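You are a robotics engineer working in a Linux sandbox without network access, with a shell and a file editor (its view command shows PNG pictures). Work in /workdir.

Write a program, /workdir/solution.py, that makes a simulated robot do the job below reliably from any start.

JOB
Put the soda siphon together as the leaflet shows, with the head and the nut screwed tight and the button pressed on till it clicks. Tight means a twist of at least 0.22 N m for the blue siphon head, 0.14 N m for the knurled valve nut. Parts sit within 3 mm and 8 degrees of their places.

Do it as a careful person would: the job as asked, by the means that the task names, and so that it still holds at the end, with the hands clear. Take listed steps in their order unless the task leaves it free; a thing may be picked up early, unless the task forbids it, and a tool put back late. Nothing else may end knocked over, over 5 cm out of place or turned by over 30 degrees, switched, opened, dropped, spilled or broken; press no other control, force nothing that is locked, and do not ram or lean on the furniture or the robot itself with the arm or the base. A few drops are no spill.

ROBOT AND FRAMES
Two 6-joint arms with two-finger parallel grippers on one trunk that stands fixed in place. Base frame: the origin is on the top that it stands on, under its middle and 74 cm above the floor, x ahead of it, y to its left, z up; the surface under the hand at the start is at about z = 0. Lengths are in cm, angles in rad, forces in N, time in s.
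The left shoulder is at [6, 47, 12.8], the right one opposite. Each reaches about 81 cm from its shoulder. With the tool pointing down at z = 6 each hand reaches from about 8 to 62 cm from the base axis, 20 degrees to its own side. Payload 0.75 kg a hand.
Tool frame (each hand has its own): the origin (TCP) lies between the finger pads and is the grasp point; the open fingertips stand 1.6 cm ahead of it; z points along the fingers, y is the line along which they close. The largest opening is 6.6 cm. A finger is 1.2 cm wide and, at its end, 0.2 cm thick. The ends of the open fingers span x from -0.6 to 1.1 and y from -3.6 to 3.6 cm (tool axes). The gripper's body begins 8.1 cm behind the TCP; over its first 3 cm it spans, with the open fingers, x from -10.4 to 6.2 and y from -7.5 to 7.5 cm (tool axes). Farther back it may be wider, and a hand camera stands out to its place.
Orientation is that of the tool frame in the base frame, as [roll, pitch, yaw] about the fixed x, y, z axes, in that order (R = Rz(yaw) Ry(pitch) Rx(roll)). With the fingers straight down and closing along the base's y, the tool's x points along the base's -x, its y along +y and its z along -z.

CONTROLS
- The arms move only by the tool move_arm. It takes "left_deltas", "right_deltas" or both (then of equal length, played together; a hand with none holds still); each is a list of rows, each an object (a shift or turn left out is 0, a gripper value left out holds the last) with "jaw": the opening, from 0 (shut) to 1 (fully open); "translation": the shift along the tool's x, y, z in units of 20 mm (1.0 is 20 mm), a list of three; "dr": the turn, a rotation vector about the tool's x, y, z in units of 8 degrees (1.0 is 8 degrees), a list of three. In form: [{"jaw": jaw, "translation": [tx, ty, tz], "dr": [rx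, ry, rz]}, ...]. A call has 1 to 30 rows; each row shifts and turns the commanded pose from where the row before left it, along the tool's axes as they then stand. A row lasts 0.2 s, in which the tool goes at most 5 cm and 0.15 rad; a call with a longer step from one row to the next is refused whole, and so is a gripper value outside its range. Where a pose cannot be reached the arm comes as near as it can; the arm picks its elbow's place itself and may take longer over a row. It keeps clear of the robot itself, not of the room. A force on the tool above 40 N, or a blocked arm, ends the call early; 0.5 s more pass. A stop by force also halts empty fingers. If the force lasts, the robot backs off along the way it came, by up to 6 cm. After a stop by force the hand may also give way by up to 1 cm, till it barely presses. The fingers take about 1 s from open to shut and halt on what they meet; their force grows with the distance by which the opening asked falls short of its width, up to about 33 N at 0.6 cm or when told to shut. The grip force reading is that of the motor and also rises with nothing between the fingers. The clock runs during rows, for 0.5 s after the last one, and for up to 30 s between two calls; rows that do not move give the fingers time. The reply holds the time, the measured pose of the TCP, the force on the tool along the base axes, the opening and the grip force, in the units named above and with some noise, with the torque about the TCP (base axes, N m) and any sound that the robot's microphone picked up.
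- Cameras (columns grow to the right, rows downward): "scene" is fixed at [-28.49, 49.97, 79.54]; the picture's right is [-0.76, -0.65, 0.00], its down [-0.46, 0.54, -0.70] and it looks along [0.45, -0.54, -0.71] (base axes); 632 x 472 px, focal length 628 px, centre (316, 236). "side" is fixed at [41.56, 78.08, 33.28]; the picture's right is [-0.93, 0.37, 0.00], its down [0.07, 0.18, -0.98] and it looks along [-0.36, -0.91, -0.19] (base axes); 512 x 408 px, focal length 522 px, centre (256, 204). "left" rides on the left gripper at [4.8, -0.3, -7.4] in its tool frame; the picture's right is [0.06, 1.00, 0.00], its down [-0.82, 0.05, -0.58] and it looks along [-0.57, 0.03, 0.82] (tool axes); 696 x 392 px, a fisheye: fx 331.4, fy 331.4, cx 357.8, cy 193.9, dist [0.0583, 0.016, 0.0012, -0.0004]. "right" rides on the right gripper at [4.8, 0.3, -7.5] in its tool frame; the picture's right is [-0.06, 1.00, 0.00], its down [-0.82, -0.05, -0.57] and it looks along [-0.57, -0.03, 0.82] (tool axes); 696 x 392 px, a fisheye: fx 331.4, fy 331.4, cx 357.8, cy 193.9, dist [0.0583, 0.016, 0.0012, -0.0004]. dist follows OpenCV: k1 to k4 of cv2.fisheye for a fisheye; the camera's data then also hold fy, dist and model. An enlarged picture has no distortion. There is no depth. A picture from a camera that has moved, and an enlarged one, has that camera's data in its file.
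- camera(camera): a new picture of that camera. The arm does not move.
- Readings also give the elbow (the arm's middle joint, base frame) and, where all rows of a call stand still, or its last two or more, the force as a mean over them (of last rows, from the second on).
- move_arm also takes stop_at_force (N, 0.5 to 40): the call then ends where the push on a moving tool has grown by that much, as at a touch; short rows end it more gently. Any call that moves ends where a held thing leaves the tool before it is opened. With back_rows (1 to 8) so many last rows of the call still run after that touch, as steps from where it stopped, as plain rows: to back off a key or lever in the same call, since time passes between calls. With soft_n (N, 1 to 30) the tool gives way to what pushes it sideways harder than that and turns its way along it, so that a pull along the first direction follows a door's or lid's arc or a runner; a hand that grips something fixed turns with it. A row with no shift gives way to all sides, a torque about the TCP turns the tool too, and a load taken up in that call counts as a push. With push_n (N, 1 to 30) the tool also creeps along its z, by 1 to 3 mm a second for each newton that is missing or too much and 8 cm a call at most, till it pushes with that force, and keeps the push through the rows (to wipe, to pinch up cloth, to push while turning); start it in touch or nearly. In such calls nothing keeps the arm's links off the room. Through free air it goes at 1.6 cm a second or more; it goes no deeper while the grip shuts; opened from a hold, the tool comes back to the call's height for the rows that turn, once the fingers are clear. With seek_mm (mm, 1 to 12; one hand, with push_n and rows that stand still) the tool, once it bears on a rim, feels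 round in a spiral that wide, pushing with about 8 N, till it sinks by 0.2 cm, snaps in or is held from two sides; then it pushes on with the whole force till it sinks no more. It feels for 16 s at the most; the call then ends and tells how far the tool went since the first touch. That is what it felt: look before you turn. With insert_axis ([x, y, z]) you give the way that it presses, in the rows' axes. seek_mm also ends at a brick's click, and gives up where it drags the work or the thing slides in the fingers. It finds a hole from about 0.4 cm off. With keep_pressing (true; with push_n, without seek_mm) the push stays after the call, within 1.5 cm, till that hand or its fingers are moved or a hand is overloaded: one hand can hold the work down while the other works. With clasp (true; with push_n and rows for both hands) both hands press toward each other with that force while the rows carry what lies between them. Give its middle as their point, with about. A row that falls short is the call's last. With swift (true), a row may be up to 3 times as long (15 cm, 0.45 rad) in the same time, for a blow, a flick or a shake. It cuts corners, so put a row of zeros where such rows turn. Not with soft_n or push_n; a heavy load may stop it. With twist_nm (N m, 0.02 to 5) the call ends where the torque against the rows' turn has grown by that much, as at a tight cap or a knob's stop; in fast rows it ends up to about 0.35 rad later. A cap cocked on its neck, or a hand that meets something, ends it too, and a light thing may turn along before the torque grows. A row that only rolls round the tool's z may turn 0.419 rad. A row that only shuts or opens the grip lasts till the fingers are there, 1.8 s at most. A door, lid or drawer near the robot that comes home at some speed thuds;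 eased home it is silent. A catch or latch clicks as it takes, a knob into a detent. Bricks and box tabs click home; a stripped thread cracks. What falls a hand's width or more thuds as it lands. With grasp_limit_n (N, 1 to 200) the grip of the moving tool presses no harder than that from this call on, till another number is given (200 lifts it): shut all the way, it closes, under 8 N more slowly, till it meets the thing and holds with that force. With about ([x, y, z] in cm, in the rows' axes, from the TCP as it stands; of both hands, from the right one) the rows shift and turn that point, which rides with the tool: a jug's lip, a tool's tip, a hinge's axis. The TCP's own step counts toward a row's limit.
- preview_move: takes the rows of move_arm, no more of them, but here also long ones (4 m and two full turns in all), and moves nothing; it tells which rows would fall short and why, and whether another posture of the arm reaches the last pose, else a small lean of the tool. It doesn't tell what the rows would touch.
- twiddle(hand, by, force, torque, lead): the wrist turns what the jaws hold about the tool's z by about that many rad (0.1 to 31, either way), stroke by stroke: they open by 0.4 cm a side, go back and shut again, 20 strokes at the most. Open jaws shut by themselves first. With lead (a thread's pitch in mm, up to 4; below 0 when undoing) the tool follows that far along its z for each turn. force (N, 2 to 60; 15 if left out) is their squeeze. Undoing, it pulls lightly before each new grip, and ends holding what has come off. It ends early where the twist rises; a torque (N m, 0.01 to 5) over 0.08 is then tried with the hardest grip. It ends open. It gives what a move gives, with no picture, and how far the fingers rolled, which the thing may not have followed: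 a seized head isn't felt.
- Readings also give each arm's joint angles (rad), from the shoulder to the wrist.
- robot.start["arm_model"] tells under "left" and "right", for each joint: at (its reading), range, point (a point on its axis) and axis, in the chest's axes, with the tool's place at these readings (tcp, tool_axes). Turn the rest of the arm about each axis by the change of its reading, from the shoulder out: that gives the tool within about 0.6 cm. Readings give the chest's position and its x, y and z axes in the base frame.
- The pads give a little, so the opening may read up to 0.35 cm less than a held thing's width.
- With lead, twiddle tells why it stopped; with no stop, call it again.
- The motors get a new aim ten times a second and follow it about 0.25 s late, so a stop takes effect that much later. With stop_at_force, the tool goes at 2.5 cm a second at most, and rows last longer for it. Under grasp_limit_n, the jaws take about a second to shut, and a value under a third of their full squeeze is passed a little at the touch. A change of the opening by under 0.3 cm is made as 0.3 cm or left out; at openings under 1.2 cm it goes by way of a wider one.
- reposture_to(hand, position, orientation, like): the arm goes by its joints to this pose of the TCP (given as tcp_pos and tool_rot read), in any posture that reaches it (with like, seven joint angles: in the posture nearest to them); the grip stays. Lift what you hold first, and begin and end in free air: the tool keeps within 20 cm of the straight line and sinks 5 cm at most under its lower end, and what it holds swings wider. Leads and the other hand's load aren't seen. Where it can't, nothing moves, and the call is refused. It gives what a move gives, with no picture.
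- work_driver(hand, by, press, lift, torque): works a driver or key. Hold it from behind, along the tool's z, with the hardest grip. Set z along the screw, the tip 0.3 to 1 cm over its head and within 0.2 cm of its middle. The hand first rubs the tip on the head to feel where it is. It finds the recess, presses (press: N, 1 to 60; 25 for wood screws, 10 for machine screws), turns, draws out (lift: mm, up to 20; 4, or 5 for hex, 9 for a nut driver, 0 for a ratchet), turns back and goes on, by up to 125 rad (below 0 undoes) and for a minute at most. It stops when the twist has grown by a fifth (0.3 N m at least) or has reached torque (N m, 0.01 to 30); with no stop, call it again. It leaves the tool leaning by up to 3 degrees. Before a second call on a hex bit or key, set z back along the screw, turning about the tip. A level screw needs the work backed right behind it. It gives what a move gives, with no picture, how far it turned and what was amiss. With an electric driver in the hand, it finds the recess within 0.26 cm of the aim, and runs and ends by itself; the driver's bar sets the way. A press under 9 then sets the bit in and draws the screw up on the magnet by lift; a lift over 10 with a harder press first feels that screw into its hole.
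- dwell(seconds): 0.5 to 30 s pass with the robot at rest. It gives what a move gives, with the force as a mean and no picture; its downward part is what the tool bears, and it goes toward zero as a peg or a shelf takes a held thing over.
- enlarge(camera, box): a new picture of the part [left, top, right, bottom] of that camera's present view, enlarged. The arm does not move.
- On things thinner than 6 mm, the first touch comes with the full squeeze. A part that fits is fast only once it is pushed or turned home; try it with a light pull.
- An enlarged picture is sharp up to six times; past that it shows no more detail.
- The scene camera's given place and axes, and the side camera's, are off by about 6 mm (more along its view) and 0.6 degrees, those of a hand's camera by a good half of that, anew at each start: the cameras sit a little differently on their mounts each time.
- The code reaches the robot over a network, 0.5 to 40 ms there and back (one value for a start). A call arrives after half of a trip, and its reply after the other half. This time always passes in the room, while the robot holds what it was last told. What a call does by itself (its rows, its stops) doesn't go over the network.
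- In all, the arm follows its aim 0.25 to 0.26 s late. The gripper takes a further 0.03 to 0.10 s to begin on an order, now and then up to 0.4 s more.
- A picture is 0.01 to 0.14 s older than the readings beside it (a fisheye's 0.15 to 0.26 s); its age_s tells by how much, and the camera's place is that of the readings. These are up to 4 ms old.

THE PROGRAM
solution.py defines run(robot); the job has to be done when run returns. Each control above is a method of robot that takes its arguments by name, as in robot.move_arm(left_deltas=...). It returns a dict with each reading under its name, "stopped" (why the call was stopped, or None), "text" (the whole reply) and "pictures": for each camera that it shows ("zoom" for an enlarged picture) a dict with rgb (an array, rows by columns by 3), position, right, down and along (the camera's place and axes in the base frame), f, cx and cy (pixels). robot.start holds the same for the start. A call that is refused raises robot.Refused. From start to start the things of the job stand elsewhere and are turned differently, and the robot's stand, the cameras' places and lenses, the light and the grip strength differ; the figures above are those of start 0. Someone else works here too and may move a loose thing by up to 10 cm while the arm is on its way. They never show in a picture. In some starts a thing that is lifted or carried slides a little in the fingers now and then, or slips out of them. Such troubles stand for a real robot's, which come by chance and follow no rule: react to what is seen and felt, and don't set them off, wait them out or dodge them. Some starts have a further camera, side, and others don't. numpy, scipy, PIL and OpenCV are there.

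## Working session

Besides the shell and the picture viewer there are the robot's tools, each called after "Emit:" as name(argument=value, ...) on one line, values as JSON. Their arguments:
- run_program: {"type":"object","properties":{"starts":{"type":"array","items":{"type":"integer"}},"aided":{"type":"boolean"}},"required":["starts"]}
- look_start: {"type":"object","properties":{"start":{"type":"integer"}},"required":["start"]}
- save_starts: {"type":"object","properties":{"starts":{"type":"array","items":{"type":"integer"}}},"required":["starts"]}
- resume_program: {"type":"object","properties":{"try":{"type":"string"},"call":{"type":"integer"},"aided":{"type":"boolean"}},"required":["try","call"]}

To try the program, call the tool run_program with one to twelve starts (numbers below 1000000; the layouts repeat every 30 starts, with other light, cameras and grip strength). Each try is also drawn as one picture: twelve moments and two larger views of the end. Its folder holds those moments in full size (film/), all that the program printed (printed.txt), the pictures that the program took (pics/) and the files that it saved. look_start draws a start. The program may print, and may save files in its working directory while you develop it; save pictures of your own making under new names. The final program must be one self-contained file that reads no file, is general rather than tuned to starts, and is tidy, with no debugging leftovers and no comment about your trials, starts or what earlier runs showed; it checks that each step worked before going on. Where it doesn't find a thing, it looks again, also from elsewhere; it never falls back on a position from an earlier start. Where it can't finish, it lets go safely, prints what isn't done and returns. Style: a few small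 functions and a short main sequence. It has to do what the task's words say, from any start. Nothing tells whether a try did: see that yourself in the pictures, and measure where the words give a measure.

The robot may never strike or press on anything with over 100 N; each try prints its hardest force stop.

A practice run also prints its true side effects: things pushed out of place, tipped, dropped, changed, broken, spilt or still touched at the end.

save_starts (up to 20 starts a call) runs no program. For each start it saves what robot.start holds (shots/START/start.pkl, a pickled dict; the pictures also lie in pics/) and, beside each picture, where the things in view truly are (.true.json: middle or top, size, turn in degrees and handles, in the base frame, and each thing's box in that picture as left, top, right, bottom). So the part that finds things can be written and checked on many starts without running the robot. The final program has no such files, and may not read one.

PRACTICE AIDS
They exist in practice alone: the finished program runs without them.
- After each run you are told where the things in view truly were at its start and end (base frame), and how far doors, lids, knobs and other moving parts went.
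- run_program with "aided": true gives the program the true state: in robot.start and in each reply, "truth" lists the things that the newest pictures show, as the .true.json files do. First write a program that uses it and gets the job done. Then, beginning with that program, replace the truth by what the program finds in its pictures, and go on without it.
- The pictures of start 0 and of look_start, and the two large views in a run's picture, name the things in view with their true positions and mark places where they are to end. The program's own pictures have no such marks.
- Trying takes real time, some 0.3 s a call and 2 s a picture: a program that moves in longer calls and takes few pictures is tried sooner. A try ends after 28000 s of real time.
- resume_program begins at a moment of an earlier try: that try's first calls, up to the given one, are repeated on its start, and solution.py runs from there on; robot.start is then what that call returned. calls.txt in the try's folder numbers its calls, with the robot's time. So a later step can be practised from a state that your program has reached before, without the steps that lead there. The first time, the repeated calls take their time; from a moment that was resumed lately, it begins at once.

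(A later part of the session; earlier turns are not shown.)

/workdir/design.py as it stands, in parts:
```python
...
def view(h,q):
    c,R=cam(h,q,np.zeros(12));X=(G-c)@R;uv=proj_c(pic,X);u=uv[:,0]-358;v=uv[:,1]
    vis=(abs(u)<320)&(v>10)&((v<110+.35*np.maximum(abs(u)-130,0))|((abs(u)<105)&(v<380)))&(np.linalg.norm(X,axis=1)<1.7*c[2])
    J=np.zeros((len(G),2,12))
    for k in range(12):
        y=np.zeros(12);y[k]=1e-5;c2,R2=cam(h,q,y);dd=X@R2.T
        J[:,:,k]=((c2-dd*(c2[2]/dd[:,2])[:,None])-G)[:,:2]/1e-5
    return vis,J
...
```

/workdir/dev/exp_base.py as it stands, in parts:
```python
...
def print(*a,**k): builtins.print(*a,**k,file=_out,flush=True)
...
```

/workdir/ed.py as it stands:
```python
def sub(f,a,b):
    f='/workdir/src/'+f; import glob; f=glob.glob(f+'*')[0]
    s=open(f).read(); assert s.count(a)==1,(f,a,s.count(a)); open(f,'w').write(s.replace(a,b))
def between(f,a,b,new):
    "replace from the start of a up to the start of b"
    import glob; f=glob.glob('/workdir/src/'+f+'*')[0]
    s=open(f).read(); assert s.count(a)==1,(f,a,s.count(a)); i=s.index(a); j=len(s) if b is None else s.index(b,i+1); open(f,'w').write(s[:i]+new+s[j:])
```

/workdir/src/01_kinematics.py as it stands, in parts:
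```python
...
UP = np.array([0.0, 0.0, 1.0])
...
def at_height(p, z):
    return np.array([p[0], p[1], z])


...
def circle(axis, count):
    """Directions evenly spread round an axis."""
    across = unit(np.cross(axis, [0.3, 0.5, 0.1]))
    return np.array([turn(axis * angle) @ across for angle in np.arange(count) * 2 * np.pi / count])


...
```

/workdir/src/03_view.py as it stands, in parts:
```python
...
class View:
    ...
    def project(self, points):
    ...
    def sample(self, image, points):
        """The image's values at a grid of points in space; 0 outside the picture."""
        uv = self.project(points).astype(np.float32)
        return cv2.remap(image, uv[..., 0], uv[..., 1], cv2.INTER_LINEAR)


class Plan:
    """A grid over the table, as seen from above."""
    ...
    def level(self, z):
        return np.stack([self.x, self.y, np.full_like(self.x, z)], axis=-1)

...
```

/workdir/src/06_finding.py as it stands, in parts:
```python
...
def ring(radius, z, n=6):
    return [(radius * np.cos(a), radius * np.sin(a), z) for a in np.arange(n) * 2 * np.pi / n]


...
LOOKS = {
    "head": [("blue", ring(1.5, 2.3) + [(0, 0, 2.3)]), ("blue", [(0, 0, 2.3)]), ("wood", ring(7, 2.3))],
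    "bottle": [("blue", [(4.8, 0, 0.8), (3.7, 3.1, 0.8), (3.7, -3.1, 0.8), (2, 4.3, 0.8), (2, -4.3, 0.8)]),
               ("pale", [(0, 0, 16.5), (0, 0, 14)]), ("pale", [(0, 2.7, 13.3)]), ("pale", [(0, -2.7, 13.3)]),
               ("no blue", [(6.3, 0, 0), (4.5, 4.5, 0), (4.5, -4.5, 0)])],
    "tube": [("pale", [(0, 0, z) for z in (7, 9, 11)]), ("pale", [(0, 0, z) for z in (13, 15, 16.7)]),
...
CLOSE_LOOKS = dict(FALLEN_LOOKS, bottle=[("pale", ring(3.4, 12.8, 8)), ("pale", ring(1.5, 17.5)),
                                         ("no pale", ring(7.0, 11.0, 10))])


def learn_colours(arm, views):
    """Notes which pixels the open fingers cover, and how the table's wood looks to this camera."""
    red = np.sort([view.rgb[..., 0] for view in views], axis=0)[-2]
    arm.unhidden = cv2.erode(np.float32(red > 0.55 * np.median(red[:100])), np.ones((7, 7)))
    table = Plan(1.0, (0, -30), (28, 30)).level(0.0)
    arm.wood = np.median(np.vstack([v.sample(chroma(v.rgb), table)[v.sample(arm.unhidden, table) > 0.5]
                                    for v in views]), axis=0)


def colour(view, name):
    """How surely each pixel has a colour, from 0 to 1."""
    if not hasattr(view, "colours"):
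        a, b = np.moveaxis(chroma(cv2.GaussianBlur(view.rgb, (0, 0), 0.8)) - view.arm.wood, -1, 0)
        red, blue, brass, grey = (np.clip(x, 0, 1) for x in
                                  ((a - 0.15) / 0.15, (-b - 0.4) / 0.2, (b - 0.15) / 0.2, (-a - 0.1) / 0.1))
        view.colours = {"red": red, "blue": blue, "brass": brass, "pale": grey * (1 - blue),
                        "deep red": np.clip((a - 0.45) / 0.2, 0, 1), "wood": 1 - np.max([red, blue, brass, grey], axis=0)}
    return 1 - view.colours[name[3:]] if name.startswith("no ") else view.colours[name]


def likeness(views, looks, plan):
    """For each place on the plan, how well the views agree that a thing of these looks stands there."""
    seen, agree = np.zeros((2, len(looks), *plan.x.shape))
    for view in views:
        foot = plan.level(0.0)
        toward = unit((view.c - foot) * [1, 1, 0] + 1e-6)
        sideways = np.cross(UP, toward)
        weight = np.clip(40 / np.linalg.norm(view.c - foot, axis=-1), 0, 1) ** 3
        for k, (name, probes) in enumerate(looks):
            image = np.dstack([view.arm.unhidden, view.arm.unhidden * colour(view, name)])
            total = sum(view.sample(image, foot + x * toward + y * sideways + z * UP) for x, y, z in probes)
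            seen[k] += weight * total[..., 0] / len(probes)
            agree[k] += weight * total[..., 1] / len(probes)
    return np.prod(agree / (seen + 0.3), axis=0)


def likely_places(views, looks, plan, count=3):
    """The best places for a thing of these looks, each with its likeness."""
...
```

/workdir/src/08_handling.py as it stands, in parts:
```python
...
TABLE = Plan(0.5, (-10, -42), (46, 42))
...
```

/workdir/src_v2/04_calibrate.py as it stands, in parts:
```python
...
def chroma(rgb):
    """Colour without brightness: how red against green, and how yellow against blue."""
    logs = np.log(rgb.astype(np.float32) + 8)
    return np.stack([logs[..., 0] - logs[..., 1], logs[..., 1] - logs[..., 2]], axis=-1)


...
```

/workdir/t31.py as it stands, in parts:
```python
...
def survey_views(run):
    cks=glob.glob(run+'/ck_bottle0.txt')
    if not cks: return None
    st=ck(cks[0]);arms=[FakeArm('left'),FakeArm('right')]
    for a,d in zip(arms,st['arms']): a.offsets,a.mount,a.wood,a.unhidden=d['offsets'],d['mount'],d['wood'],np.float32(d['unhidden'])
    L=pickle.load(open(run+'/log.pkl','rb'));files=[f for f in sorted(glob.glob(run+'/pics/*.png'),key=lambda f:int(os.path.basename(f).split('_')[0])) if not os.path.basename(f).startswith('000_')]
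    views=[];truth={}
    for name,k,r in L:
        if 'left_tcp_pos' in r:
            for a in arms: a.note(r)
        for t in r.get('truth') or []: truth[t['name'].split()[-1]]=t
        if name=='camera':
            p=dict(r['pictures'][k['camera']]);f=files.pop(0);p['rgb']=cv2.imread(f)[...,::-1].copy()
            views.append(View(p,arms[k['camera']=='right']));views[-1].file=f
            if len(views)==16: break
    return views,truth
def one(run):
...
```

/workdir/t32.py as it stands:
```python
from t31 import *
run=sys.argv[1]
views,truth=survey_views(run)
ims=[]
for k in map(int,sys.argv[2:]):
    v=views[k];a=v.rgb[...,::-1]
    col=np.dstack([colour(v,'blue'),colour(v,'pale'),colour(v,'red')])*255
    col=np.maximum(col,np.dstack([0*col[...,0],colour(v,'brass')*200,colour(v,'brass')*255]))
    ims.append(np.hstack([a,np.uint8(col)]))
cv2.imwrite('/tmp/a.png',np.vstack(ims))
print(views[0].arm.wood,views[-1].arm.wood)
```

```bash
cd /workdir && python3 - <<'E'
from ed import *
between('06','def learn_colours(arm, views):','def likeness(views','''def learn_colours(arm, views):
    """Notes which pixels the open fingers cover, and how the table's wood looks to this camera."""
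    red = np.sort([view.rgb[..., 0] for view in views], axis=0)[-2]
    arm.unhidden = cv2.erode(np.float32(red > 0.55 * np.median(red[:100])), np.ones((7, 7)))
    table = Plan(1.0, (0, -30), (28, 30)).level(0.0)
    wood = np.vstack([view.sample(view.rgb, table)[view.sample(arm.unhidden, table) > 0.5] for view in views])
    arm.wood = np.median(chroma(wood[wood[:, 0] < GLARE]), axis=0)


def colour(view, name):
    """How surely each pixel has a colour, from 0 to 1."""
    if not hasattr(view, "colours"):
        rgb = cv2.GaussianBlur(view.rgb, (0, 0), 0.8)
        a, b = np.moveaxis(chroma(rgb) - view.arm.wood, -1, 0)
        grey = np.where(rgb[..., 0] < GLARE, (-a - 0.1) / 0.1, (-b - 0.14) / 0.08)
        red, blue, brass, grey = np.clip([(a - 0.15) / 0.15, (-b - 0.4) / 0.2, (b - 0.15) / 0.2, grey], 0, 1)
        view.colours = {"red": red, "blue": blue, "brass": brass, "pale": grey * (1 - blue),
                        "deep red": np.clip((a - 0.45) / 0.2, 0, 1), "wood": 1 - np.max([red, blue, brass, grey], axis=0)}
    return 1 - view.colours[name[3:]] if name.startswith("no ") else view.colours[name]


''')
sub('06','''def learn_colours(''','''def learn_colours(''')
sub('06','''("no pale", ring(7.0, 11.0, 10))])
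''','''("no pale", ring(7.0, 11.0, 10))])
GLARE = 248  # from this value on, a picture's red is cut off and tells nothing
''')
E
sed -i 's/^    return views,truth$/    learn_colours(arms[0],views[:8]);learn_colours(arms[1],views[8:])\n    return views,truth/' t31.py
python3 -c "
from t31 import *
for r in ('030_start81','028_start79','025_start67'): print(one('runs/'+r))"; python3 t32.py runs/030_start81 1 3 5
```

```text
start81   hea 0.89/0.15  bot 0.18/0.04  tub 0.00/0.19! but 0.06/0.02  sea 0.51/0.34  pin 0.57/0.28  nut 0.70/0.43 
start79   hea 0.79/0.01  bot 0.12/0.05  tub 0.35/0.20  but 0.15/0.01  sea 0.34/0.41! pin 0.54/0.41! nut 0.59/0.45!
start67   hea 0.90/0.02  bot 0.20/0.03  tub 0.33/0.19  but 0.72/0.41  sea 0.26/0.20! pin 0.75/0.66! nut 0.77/0.42 
[0.46 0.36] [0.38 0.33]
```

View /tmp/a.png

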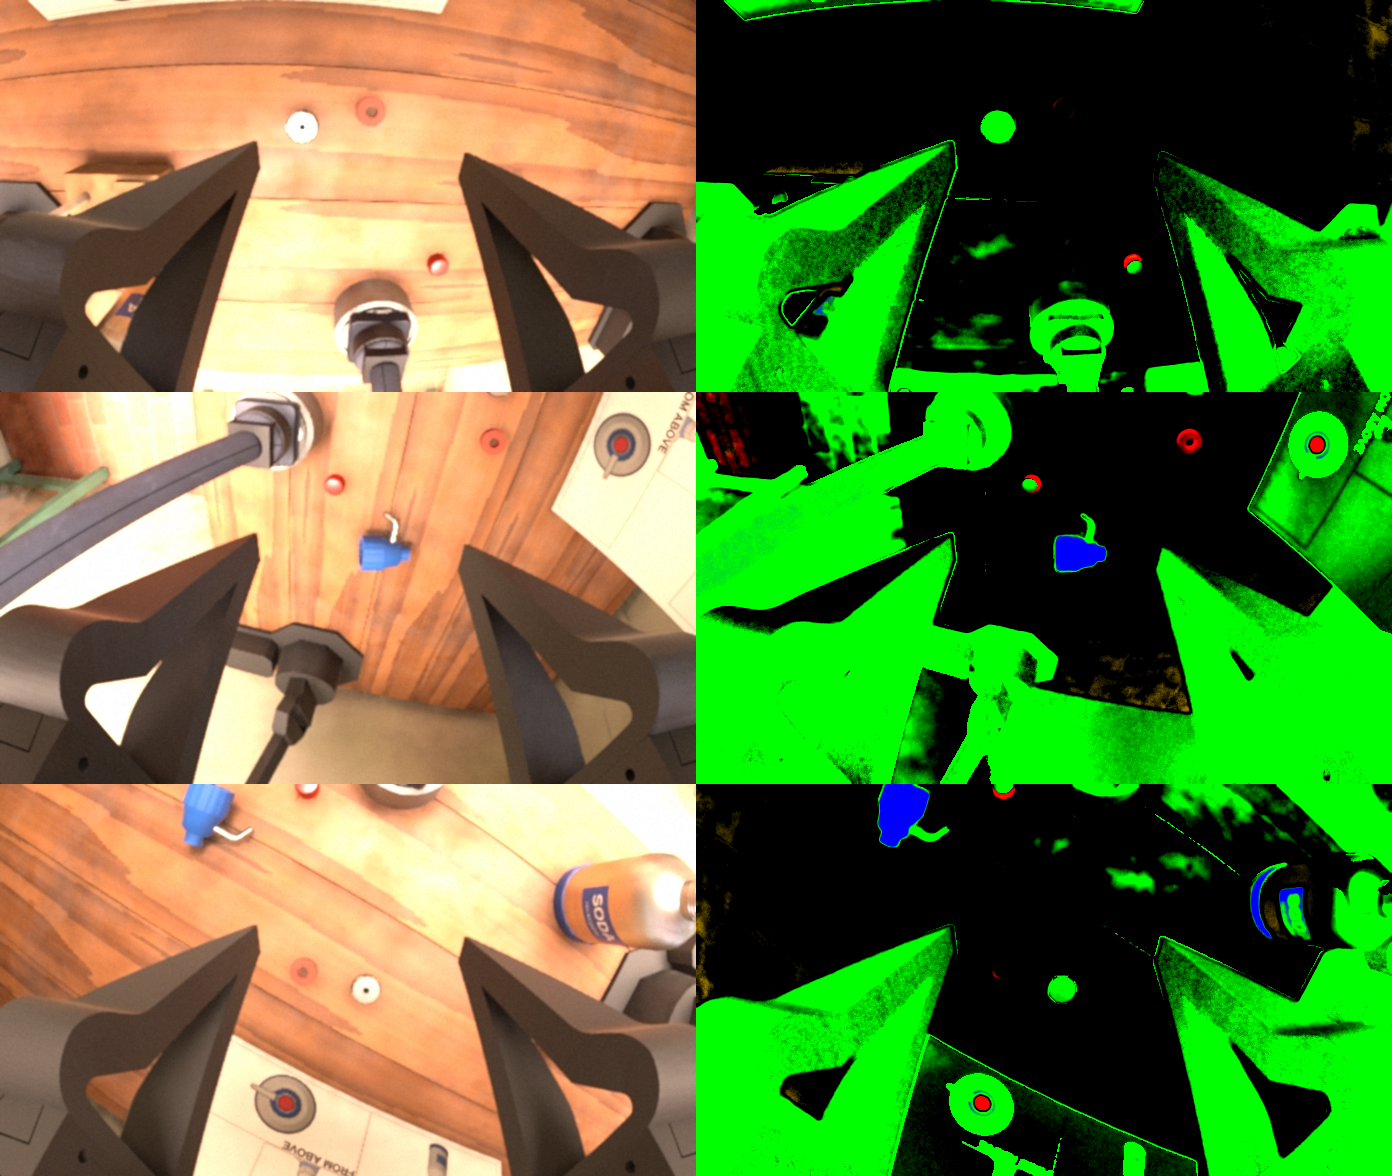

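```bash
cd /workdir && cat > t34.py <<'E'
from t31 import *
views,truth=survey_views(sys.argv[1])
c=np.array(truth['seal']['centre']);tb=np.array(truth['tube']['centre']);bt=np.array(truth['button']['centre']);ims=[]
for k,v in enumerate(views):
    pts=(at_height(c,0.9)+1.05*circle(UP,12))[None];ok=v.sample(v.arm.unhidden,pts).mean()>0.9
    wp=(at_height(c,0)+2.5*circle(UP,12))[None]
    bp=(at_height(bt,1.3)+0.9*circle(UP,12))[None]
    if ok:
        s=np.median(v.sample(v.rgb,pts)[0],axis=0);w=np.median(v.sample(v.rgb,wp)[0],axis=0)
        print(k,'seal',s,chroma(s)-v.arm.wood,'wood',w,chroma(w)-v.arm.wood)
    u=v.project(at_height(tb,10))
    if 0<u[0]<696 and 0<u[1]<392:
        M=np.float32([[1,0,110-u[0]],[0,1,110-u[1]]]);im=v.rgb[...,::-1].copy()
        for z in(4.5,17.9): cv2.circle(im,tuple(np.int32(v.project(at_height(tb,z)))),2,(0,0,255),-1)
        ims.append(np.vstack([cv2.warpAffine(im,M,(220,220)),cv2.warpAffine(np.uint8(np.dstack([colour(v,'pale')*255*v.arm.unhidden]*3)),M,(220,220))]));print('tube view',k)
cv2.imwrite('/tmp/a.png',np.hstack(ims[:7]))
print(likely_places(views,LOOKS['tube'],TABLE,10));print(likeness(views,LOOKS['tube'],Plan(0.5,tb[:2]-1.5,tb[:2]+1.6)))
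E
python3 t34.py runs/030_start81
```

```text
0 seal [253.5 150.5 113. ] [ 0.04 -0.09] wood [255.  197.5 137.5] [-0.22 -0.01]
tube view 0
1 seal [251.5 145.5 106.5] [ 0.06 -0.06] wood [254.  194.5 137. ] [-0.2  -0.02]
tube view 1
2 seal [254.5 131.5  94. ] [ 0.17 -0.04] wood [254.5 168.  105.5] [-0.06  0.08]
tube view 2
3 seal [251. 122.  86.] [ 0.23 -0.03] wood [254. 159. 102.] [-0.01  0.06]
5 seal [254.  143.5 105.5] [ 0.09 -0.07] wood [254.5 184.5 122.5] [-0.15  0.03]
tube view 5
6 seal [250.5 118.   82.5] [ 0.26 -0.03] wood [248.5 150.   97. ] [0.02 0.05]
tube view 6
tube view 7
8 seal [186.5  94.5  71. ] [ 0.26 -0.07] wood [182. 124.  88.] [-0.02 -0.01]
tube view 8
9 seal [153.  77.  55.] [ 0.26 -0.03] wood [155.  104.5  74. ] [-0.01 -0.01]
tube view 9
10 seal [188.5  88.5  62.5] [ 0.33 -0.02] wood [174.5 107.   70. ] [0.08 0.06]
11 seal [182.5  88.5  64.5] [ 0.3  -0.04] wood [175.5 115.   79. ] [0.02 0.02]
tube view 11
12 seal [188.   91.   67.5] [ 0.3  -0.06] wood [176.5 113.5  74.5] [0.04 0.06]
tube view 12
14 seal [160.5  82.   58. ] [ 0.24 -0.02] wood [156.5 103.   70. ] [0.01 0.02]
[(array([ 12.5, -32.5,   0. ]), np.float64(0.18666847277376972)), (array([-5., 21.,  0.]), np.float64(0.1850787419915597)), (array([ 16.5, -35. ,   0. ]), np.float64(0.1654807405248993)), (array([ 9., 28.,  0.]), np.float64(0.16422101048689405)), (array([13. , 32.5,  0. ]), np.float64(0.16361934435040967)), (array([ 5.5, 30.5,  0. ]), np.float64(0.16237770033411483)), (array([  3. , -31.5,   0. ]), np.float64(0.160763602616313)), (array([  8. , -29.5,   0. ]), np.float64(0.14675856983641303)), (array([-2.5, 28.5,  0. ]), np.float64(0.1443221690505531)), (array([ -2.5, -31.5,   0. ]), np.float64(0.14255291212699706))]
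[[0.04 0.08 0.09 0.01 0.05 0.03 0.04]
 [0.08 0.1  0.11 0.04 0.08 0.04 0.05]
 [0.12 0.14 0.07 0.04 0.07 0.05 0.03]
 [0.14 0.18 0.07 0.13 0.09 0.08 0.03]
 [0.11 0.08 0.06 0.13 0.06 0.09 0.04]
 [0.09 0.06 0.08 0.1  0.08 0.06 0.08]
 [0.05 0.04 0.15 0.09 0.05 0.05 0.07]]
```

View /tmp/a.png

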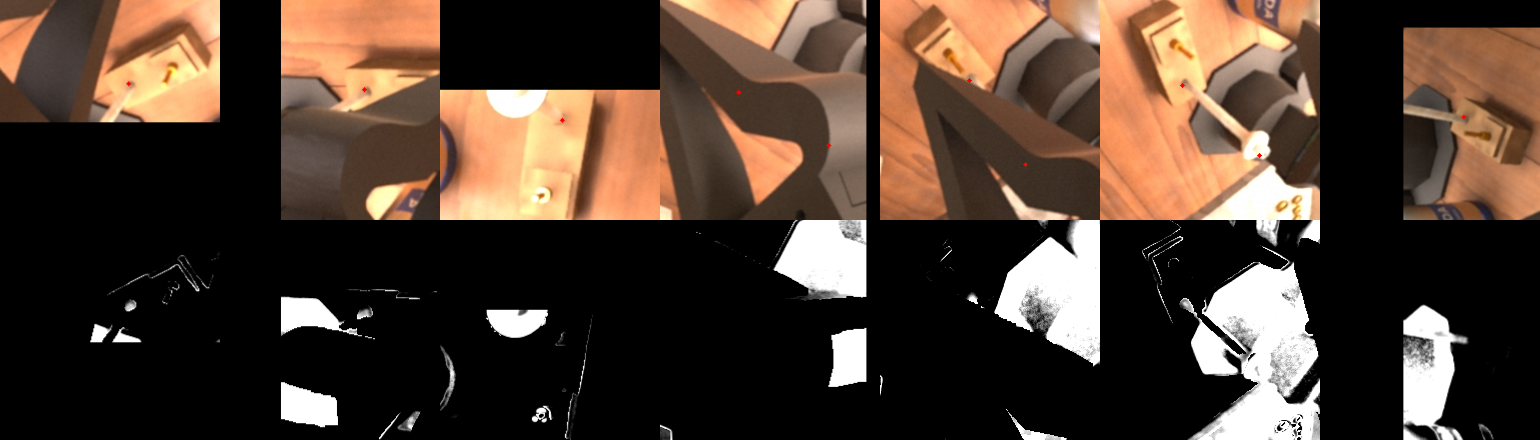

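```bash
cd /workdir && python3 - <<'E'
from ed import *
between('06','def learn_colours(arm, views):','def likeness(views','''def learn_colours(arm, views):
    """Notes which pixels the open fingers cover, and how the table's wood looks to this camera."""
    red = np.sort([view.rgb[..., 0] for view in views], axis=0)[-2]
    arm.unhidden = cv2.erode(np.float32(red > 0.55 * np.median(red[:100])), np.ones((7, 7)))
    table = Plan(1.0, (0, -30), (28, 30)).level(0.0)
    wood = np.vstack([view.sample(view.rgb, table)[view.sample(arm.unhidden, table) > 0.5] for view in views])
    arm.wood, arm.wood_blue = np.median(chroma(wood[wood[:, 0] < GLARE]), axis=0), np.median(wood[:, 2])


def colour(view, name):
    """How surely each pixel has a colour, from 0 to 1."""
    if not hasattr(view, "colours"):
        rgb = cv2.GaussianBlur(view.rgb, (0, 0), 0.8)
        (a, b), glare = np.moveaxis(chroma(rgb) - view.arm.wood, -1, 0), rgb[..., 0] >= GLARE
        a = a - glare * np.median(np.r_[a[glare & (np.abs(b) < 0.08)], np.zeros(2000)])
        grey = np.where(glare, (-b - 0.14) / 0.08, (-a - 0.1) / 0.1)
        red, deep, blue, brass, grey, bright = np.clip([(a - 0.15) / 0.15, (a - 0.45) / 0.2, (-b - 0.4) / 0.2, (b - 0.15) / 0.2,
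                                                        grey, (rgb[..., 2] / view.arm.wood_blue - 1.3) / 0.4], 0, 1).astype(np.float32)
        view.colours = {"red": red, "deep red": deep, "blue": blue, "brass": brass, "pale": grey * (1 - blue),
                        "bright": bright * (1 - blue), "wood": 1 - np.max([red, blue, brass, grey], axis=0)}
    return 1 - view.colours[name[3:]] if name.startswith("no ") else view.colours[name]


''')
E
cat > t35.py <<'E'
from t31 import *
V={
'old':LOOKS['tube'],
'A':[("bright",ring(0.9,16.9)),("no bright",ring(2.8,16.5,8)),("pale",[(0,0,z) for z in(7,9,11,13,15,16.7)])],
'B':[("bright",ring(0.9,16.9)),("no bright",ring(2.8,16.5,8)),("bright",[(0,0,z) for z in(7,9,11,13,15)]),("no bright",[(0,y,z) for y in(-1.5,1.5) for z in(7,10,13)])],
'C':[("bright",ring(0.9,16.9)),("pale",ring(0.9,16.9)),("no bright",ring(2.8,16.5,8)),("no pale",ring(2,4))],
'D':[("bright",ring(0.9,16.9)),("pale",ring(0.9,16.9)),("no bright",ring(2.8,16.5,8)),("no pale",ring(2,4)),("pale",[(0,0,z) for z in(5,7,9,11,13,15)])],
}
def one(run):
    got=survey_views(run)
    if not got: return ''
    views,truth=got;s=os.path.basename(run)[4:].ljust(9);c=np.array(truth['tube']['centre']);pin=np.array(truth['pin']['centre'])
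    for k,looks in V.items():
        sc=cv2.GaussianBlur(likeness(views,looks,TABLE),(0,0),0.6);d=np.hypot(TABLE.x-c[0],TABLE.y-c[1]);r=abs(np.hypot(TABLE.x-pin[0],TABLE.y-pin[1])-6.4)<1
        g,b,br=sc[d<1.5].max(),sc[(d>3.5)&(TABLE.x<34)].max(),sc[(d>3)&r].max()
        s+=' %s %.2f/%.2f/%.2f%s'%(k,g,b,br,'!' if g<1.5*br else '?' if g<1.5*b else ' ')
    return s
if __name__=='__main__':
    with mp.Pool(2) as pool:
        for s in pool.imap(one,sorted(glob.glob('runs/02[5-8]_*')+glob.glob('runs/03*'))):
            if s: print(s)
E
OMP_NUM_THREADS=1 timeout 560 python3 t35.py
```

```text
start64   old 0.52/0.19/0.14  A 0.51/0.37/0.20? B 0.24/0.14/0.10  C 0.50/0.30/0.16  D 0.37/0.16/0.08 
start65   old 0.52/0.21/0.03  A 0.61/0.30/0.01  B 0.39/0.08/0.01  C 0.55/0.32/0.04  D 0.45/0.15/0.00 
start66   old 0.35/0.21/0.07  A 0.43/0.24/0.01  B 0.13/0.12/0.00? C 0.42/0.28/0.03  D 0.27/0.09/0.00 
start67   old 0.33/0.19/0.11  A 0.37/0.28/0.04? B 0.10/0.12/0.03? C 0.37/0.28/0.08? D 0.24/0.14/0.01 
start68   old 0.44/0.23/0.06  A 0.51/0.30/0.01  B 0.23/0.11/0.00  C 0.50/0.24/0.01  D 0.36/0.13/0.00 
start69   old 0.38/0.19/0.07  A 0.42/0.28/0.04? B 0.26/0.10/0.03  C 0.39/0.30/0.09? D 0.26/0.13/0.01 
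start70   old 0.45/0.18/0.02  A 0.58/0.27/0.05  B 0.22/0.11/0.02  C 0.62/0.28/0.11  D 0.42/0.16/0.02 
start71   old 0.33/0.19/0.07  A 0.45/0.22/0.02  B 0.26/0.10/0.01  C 0.41/0.27/0.05? D 0.26/0.12/0.01 
start72   old 0.34/0.21/0.05  A 0.42/0.30/0.02? B 0.13/0.16/0.01? C 0.42/0.30/0.05? D 0.27/0.14/0.01 
start73   old 0.40/0.22/0.16  A 0.59/0.32/0.04  B 0.38/0.10/0.00  C 0.52/0.29/0.11  D 0.41/0.16/0.02 
start74   old 0.52/0.21/0.01  A 0.62/0.28/0.01  B 0.31/0.12/0.00  C 0.59/0.32/0.01  D 0.44/0.12/0.00 
start86   old 0.28/0.19/0.01  A 0.44/0.26/0.03  B 0.13/0.09/0.02? C 0.58/0.30/0.12  D 0.30/0.14/0.01 
start75   old 0.42/0.20/0.16  A 0.43/0.31/0.11? B 0.23/0.09/0.05  C 0.38/0.31/0.10? D 0.28/0.15/0.05 
start76   old 0.37/0.17/0.10  A 0.59/0.37/0.01  B 0.26/0.10/0.01  C 0.54/0.31/0.03  D 0.40/0.11/0.00 
start77   old 0.43/0.19/0.01  A 0.52/0.29/0.01  B 0.16/0.09/0.01  C 0.54/0.27/0.01  D 0.35/0.14/0.00 
start79   old 0.35/0.20/0.09  A 0.57/0.32/0.04  B 0.15/0.11/0.03? C 0.57/0.22/0.08  D 0.39/0.14/0.01 
start80   old 0.24/0.23/0.16! A 0.37/0.25/0.06? B 0.15/0.10/0.03  C 0.40/0.27/0.10? D 0.24/0.11/0.03 
start82   old 0.41/0.26/0.15  A 0.58/0.34/0.03  B 0.46/0.14/0.01  C 0.49/0.37/0.05? D 0.41/0.12/0.02 
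start100  old 0.51/0.18/0.02  A 0.57/0.23/0.07  B 0.30/0.10/0.04  C 0.56/0.24/0.13  D 0.40/0.13/0.02 
start81   old 0.14/0.19/0.16! A 0.28/0.27/0.02? B 0.14/0.10/0.00? C 0.47/0.35/0.05? D 0.19/0.10/0.01 
start83   old 0.38/0.20/0.11  A 0.43/0.25/0.04  B 0.24/0.10/0.00  C 0.43/0.27/0.03  D 0.28/0.14/0.01 
start84   old 0.45/0.24/0.07  A 0.43/0.32/0.04? B 0.34/0.15/0.02  C 0.38/0.33/0.05? D 0.29/0.16/0.01 
start85   old 0.32/0.24/0.13? A 0.42/0.27/0.14  B 0.11/0.19/0.02? C 0.40/0.28/0.27! D 0.26/0.15/0.07 
start87   old 0.48/0.23/0.00  A 0.59/0.21/0.00  B 0.23/0.08/0.00  C 0.56/0.33/0.03  D 0.41/0.11/0.00 
start88   old 0.33/0.18/0.07  A 0.47/0.24/0.03  B 0.20/0.12/0.01  C 0.46/0.32/0.05? D 0.31/0.11/0.01 
start89   old 0.34/0.20/0.00  A 0.44/0.33/0.04? B 0.11/0.15/0.06? C 0.54/0.26/0.11  D 0.31/0.15/0.01 
start90   old 0.36/0.21/0.06  A 0.51/0.28/0.01  B 0.23/0.10/0.00  C 0.47/0.23/0.03  D 0.32/0.14/0.00 
start91   old 0.40/0.21/0.17  A 0.47/0.27/0.15  B 0.27/0.09/0.05  C 0.44/0.30/0.22? D 0.32/0.12/0.08 
start92   old 0.34/0.17/0.17  A 0.47/0.29/0.03  B 0.20/0.12/0.00  C 0.44/0.35/0.03? D 0.32/0.11/0.01 
start93   old 0.53/0.20/0.00  A 0.64/0.33/0.01  B 0.32/0.10/0.00  C 0.63/0.25/0.02  D 0.47/0.13/0.00 
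```

```bash
cd /workdir && python3 - <<'E'
import glob,re
for run in sorted(glob.glob('runs/030_*')):
    if run.endswith('81'): continue
    cur=None;s={}
    for l in open(run+'/out.txt'):
        m=re.match(r'CHECKPOINT (\w+)_on',l)
        if m: cur=m.group(1)
        if re.match(r'CHECKPOINT \w+\d ',l): cur=None
        if cur in('head','nut'):
            if ' twist ' in l: s.setdefault(cur,[]).append(re.search(r' M (-?[\d.]+)',l).group(1).lstrip('0'))
            if 'gripped' in l: s.setdefault(cur,[]).append('|')
    print(run[-3:],'H',' '.join(s['head'][-13:]),'   N',' '.join(s['nut'][-12:]))
    print('     ',' '.join('%s %s(%s)'%(l.split()[1],l.split()[3],l.split()[4][1:-1]) for l in open(run+'/out.txt') if l.startswith('tamp')))
E
```

```text
100 H .03 .06 .07 .06 .05 .09 .10 .08 | .11 .36 .36 .43    N .07 .04 .04 .07 | .04 .07 .09 .21 .25 .21 .33
      tube -0.16(1.5) seal 0.39(18.2) seal 0.08(17.9) head 0.10(16.0) nut 0.05(21.4) button 0.02(23.8)
t83 H .08 | .05 .15 .15 .09 .15 .15 .11 .13 | .18 .38    N .09 .07 .04 | .09 .11 .13 .05 .05 .13 .19 .29
      tube -0.12(1.5) seal 0.16(18.0) head 0.02(16.0) nut 0.03(21.4) button 0.08(23.9) button -0.02(23.8)
t84 H .11 .05 .07 | -0.00 .03 .02 .03 .07 -0.00 .05 .08 .36    N .06 .02 | .07 .04 .04 .13 .12 .24 .26 .06 .41
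      tube -0.01(1.5) seal 0.08(17.9) head 0.05(16.0) nut 0.11(21.4) button 0.03(23.8)
t85 H | .10 .11 .14 .07 .09 .08 .07 .09 | .12 .37 .48    N .11 .06 .06 .07 .07 | .07 .03 .06 .07 .21 .32
      tube -0.09(1.5) seal 0.09(17.9) head 0.07(16.0) nut 0.02(21.4) button 0.01(23.8)
t87 H .03 .08 .06 | .03 .09 .09 .10 .03 .11 .09 .08 .47    N .07 .07 .07 .04 | .07 .09 .08 .07 .12 .27 .34
      tube -0.09(1.5) seal 0.07(17.9) head 0.06(16.0) nut 0.00(21.4) button 0.10(23.9) button 0.02(23.9)
t88 H .07 .08 .10 .09 .32 .29 .33 .33 | .14 .26 | .40    N .04 .06 .06 .07 | .04 .05 .08 .08 .08 .21 .32
      tube -0.14(1.5) seal 0.06(17.9) head 0.03(16.0) nut 0.04(21.4) button 0.01(23.8)
t89 H .05 .09 .08 | .05 .06 .07 .07 .06 .08 .03 .10 .43    N .05 .08 .06 .06 | .05 .07 .10 .05 .17 .22 .31
      tube -0.15(1.5) seal 0.06(17.9) head 0.06(16.0) nut 0.05(21.4) button 0.03(23.8)
t90 H | .06 .10 .09 .06 .10 .04 .10 .13 | .08 .23 .43    N .06 .08 .07 .08 | .07 .03 .08 .05 .22 .16 .29
      tube -0.13(1.5) seal 0.47(18.3) seal 0.06(17.9) head 0.07(16.0) nut 0.05(21.4) button 0.13(24.0) button 0.05(23.9)
t91 H .07 | .09 .08 .10 .08 .07 .05 .03 .05 | .12 .37    N .05 .05 .06 .01 .05 | .11 .03 .07 .04 .15 .29
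      tube -0.06(1.5) seal 0.09(17.9) head 0.07(16.0) nut 0.05(21.4) button 0.01(23.8)
t92 H .08 .11 | .15 .11 .15 .12 .17 .18 .14 .16 .22 .48    N .06 .09 .06 | .07 .06 .10 .15 .26 .23 .19 .29
      tube -0.08(1.5) seal 0.56(18.4) seal 0.07(17.9) head 0.09(16.0) nut 0.07(21.4) button 0.11(23.9) button 0.02(23.8)
t93 H | .05 .07 .09 .13 .08 .02 .06 .05 | .09 .31 .47    N .05 .06 .07 | .09 .06 .07 .13 .25 .27 .16 .29
      tube -0.10(1.5) seal 0.05(17.9) head 0.07(16.0) nut 0.04(21.4) button 0.11(24.0) button 0.00(23.8)
```

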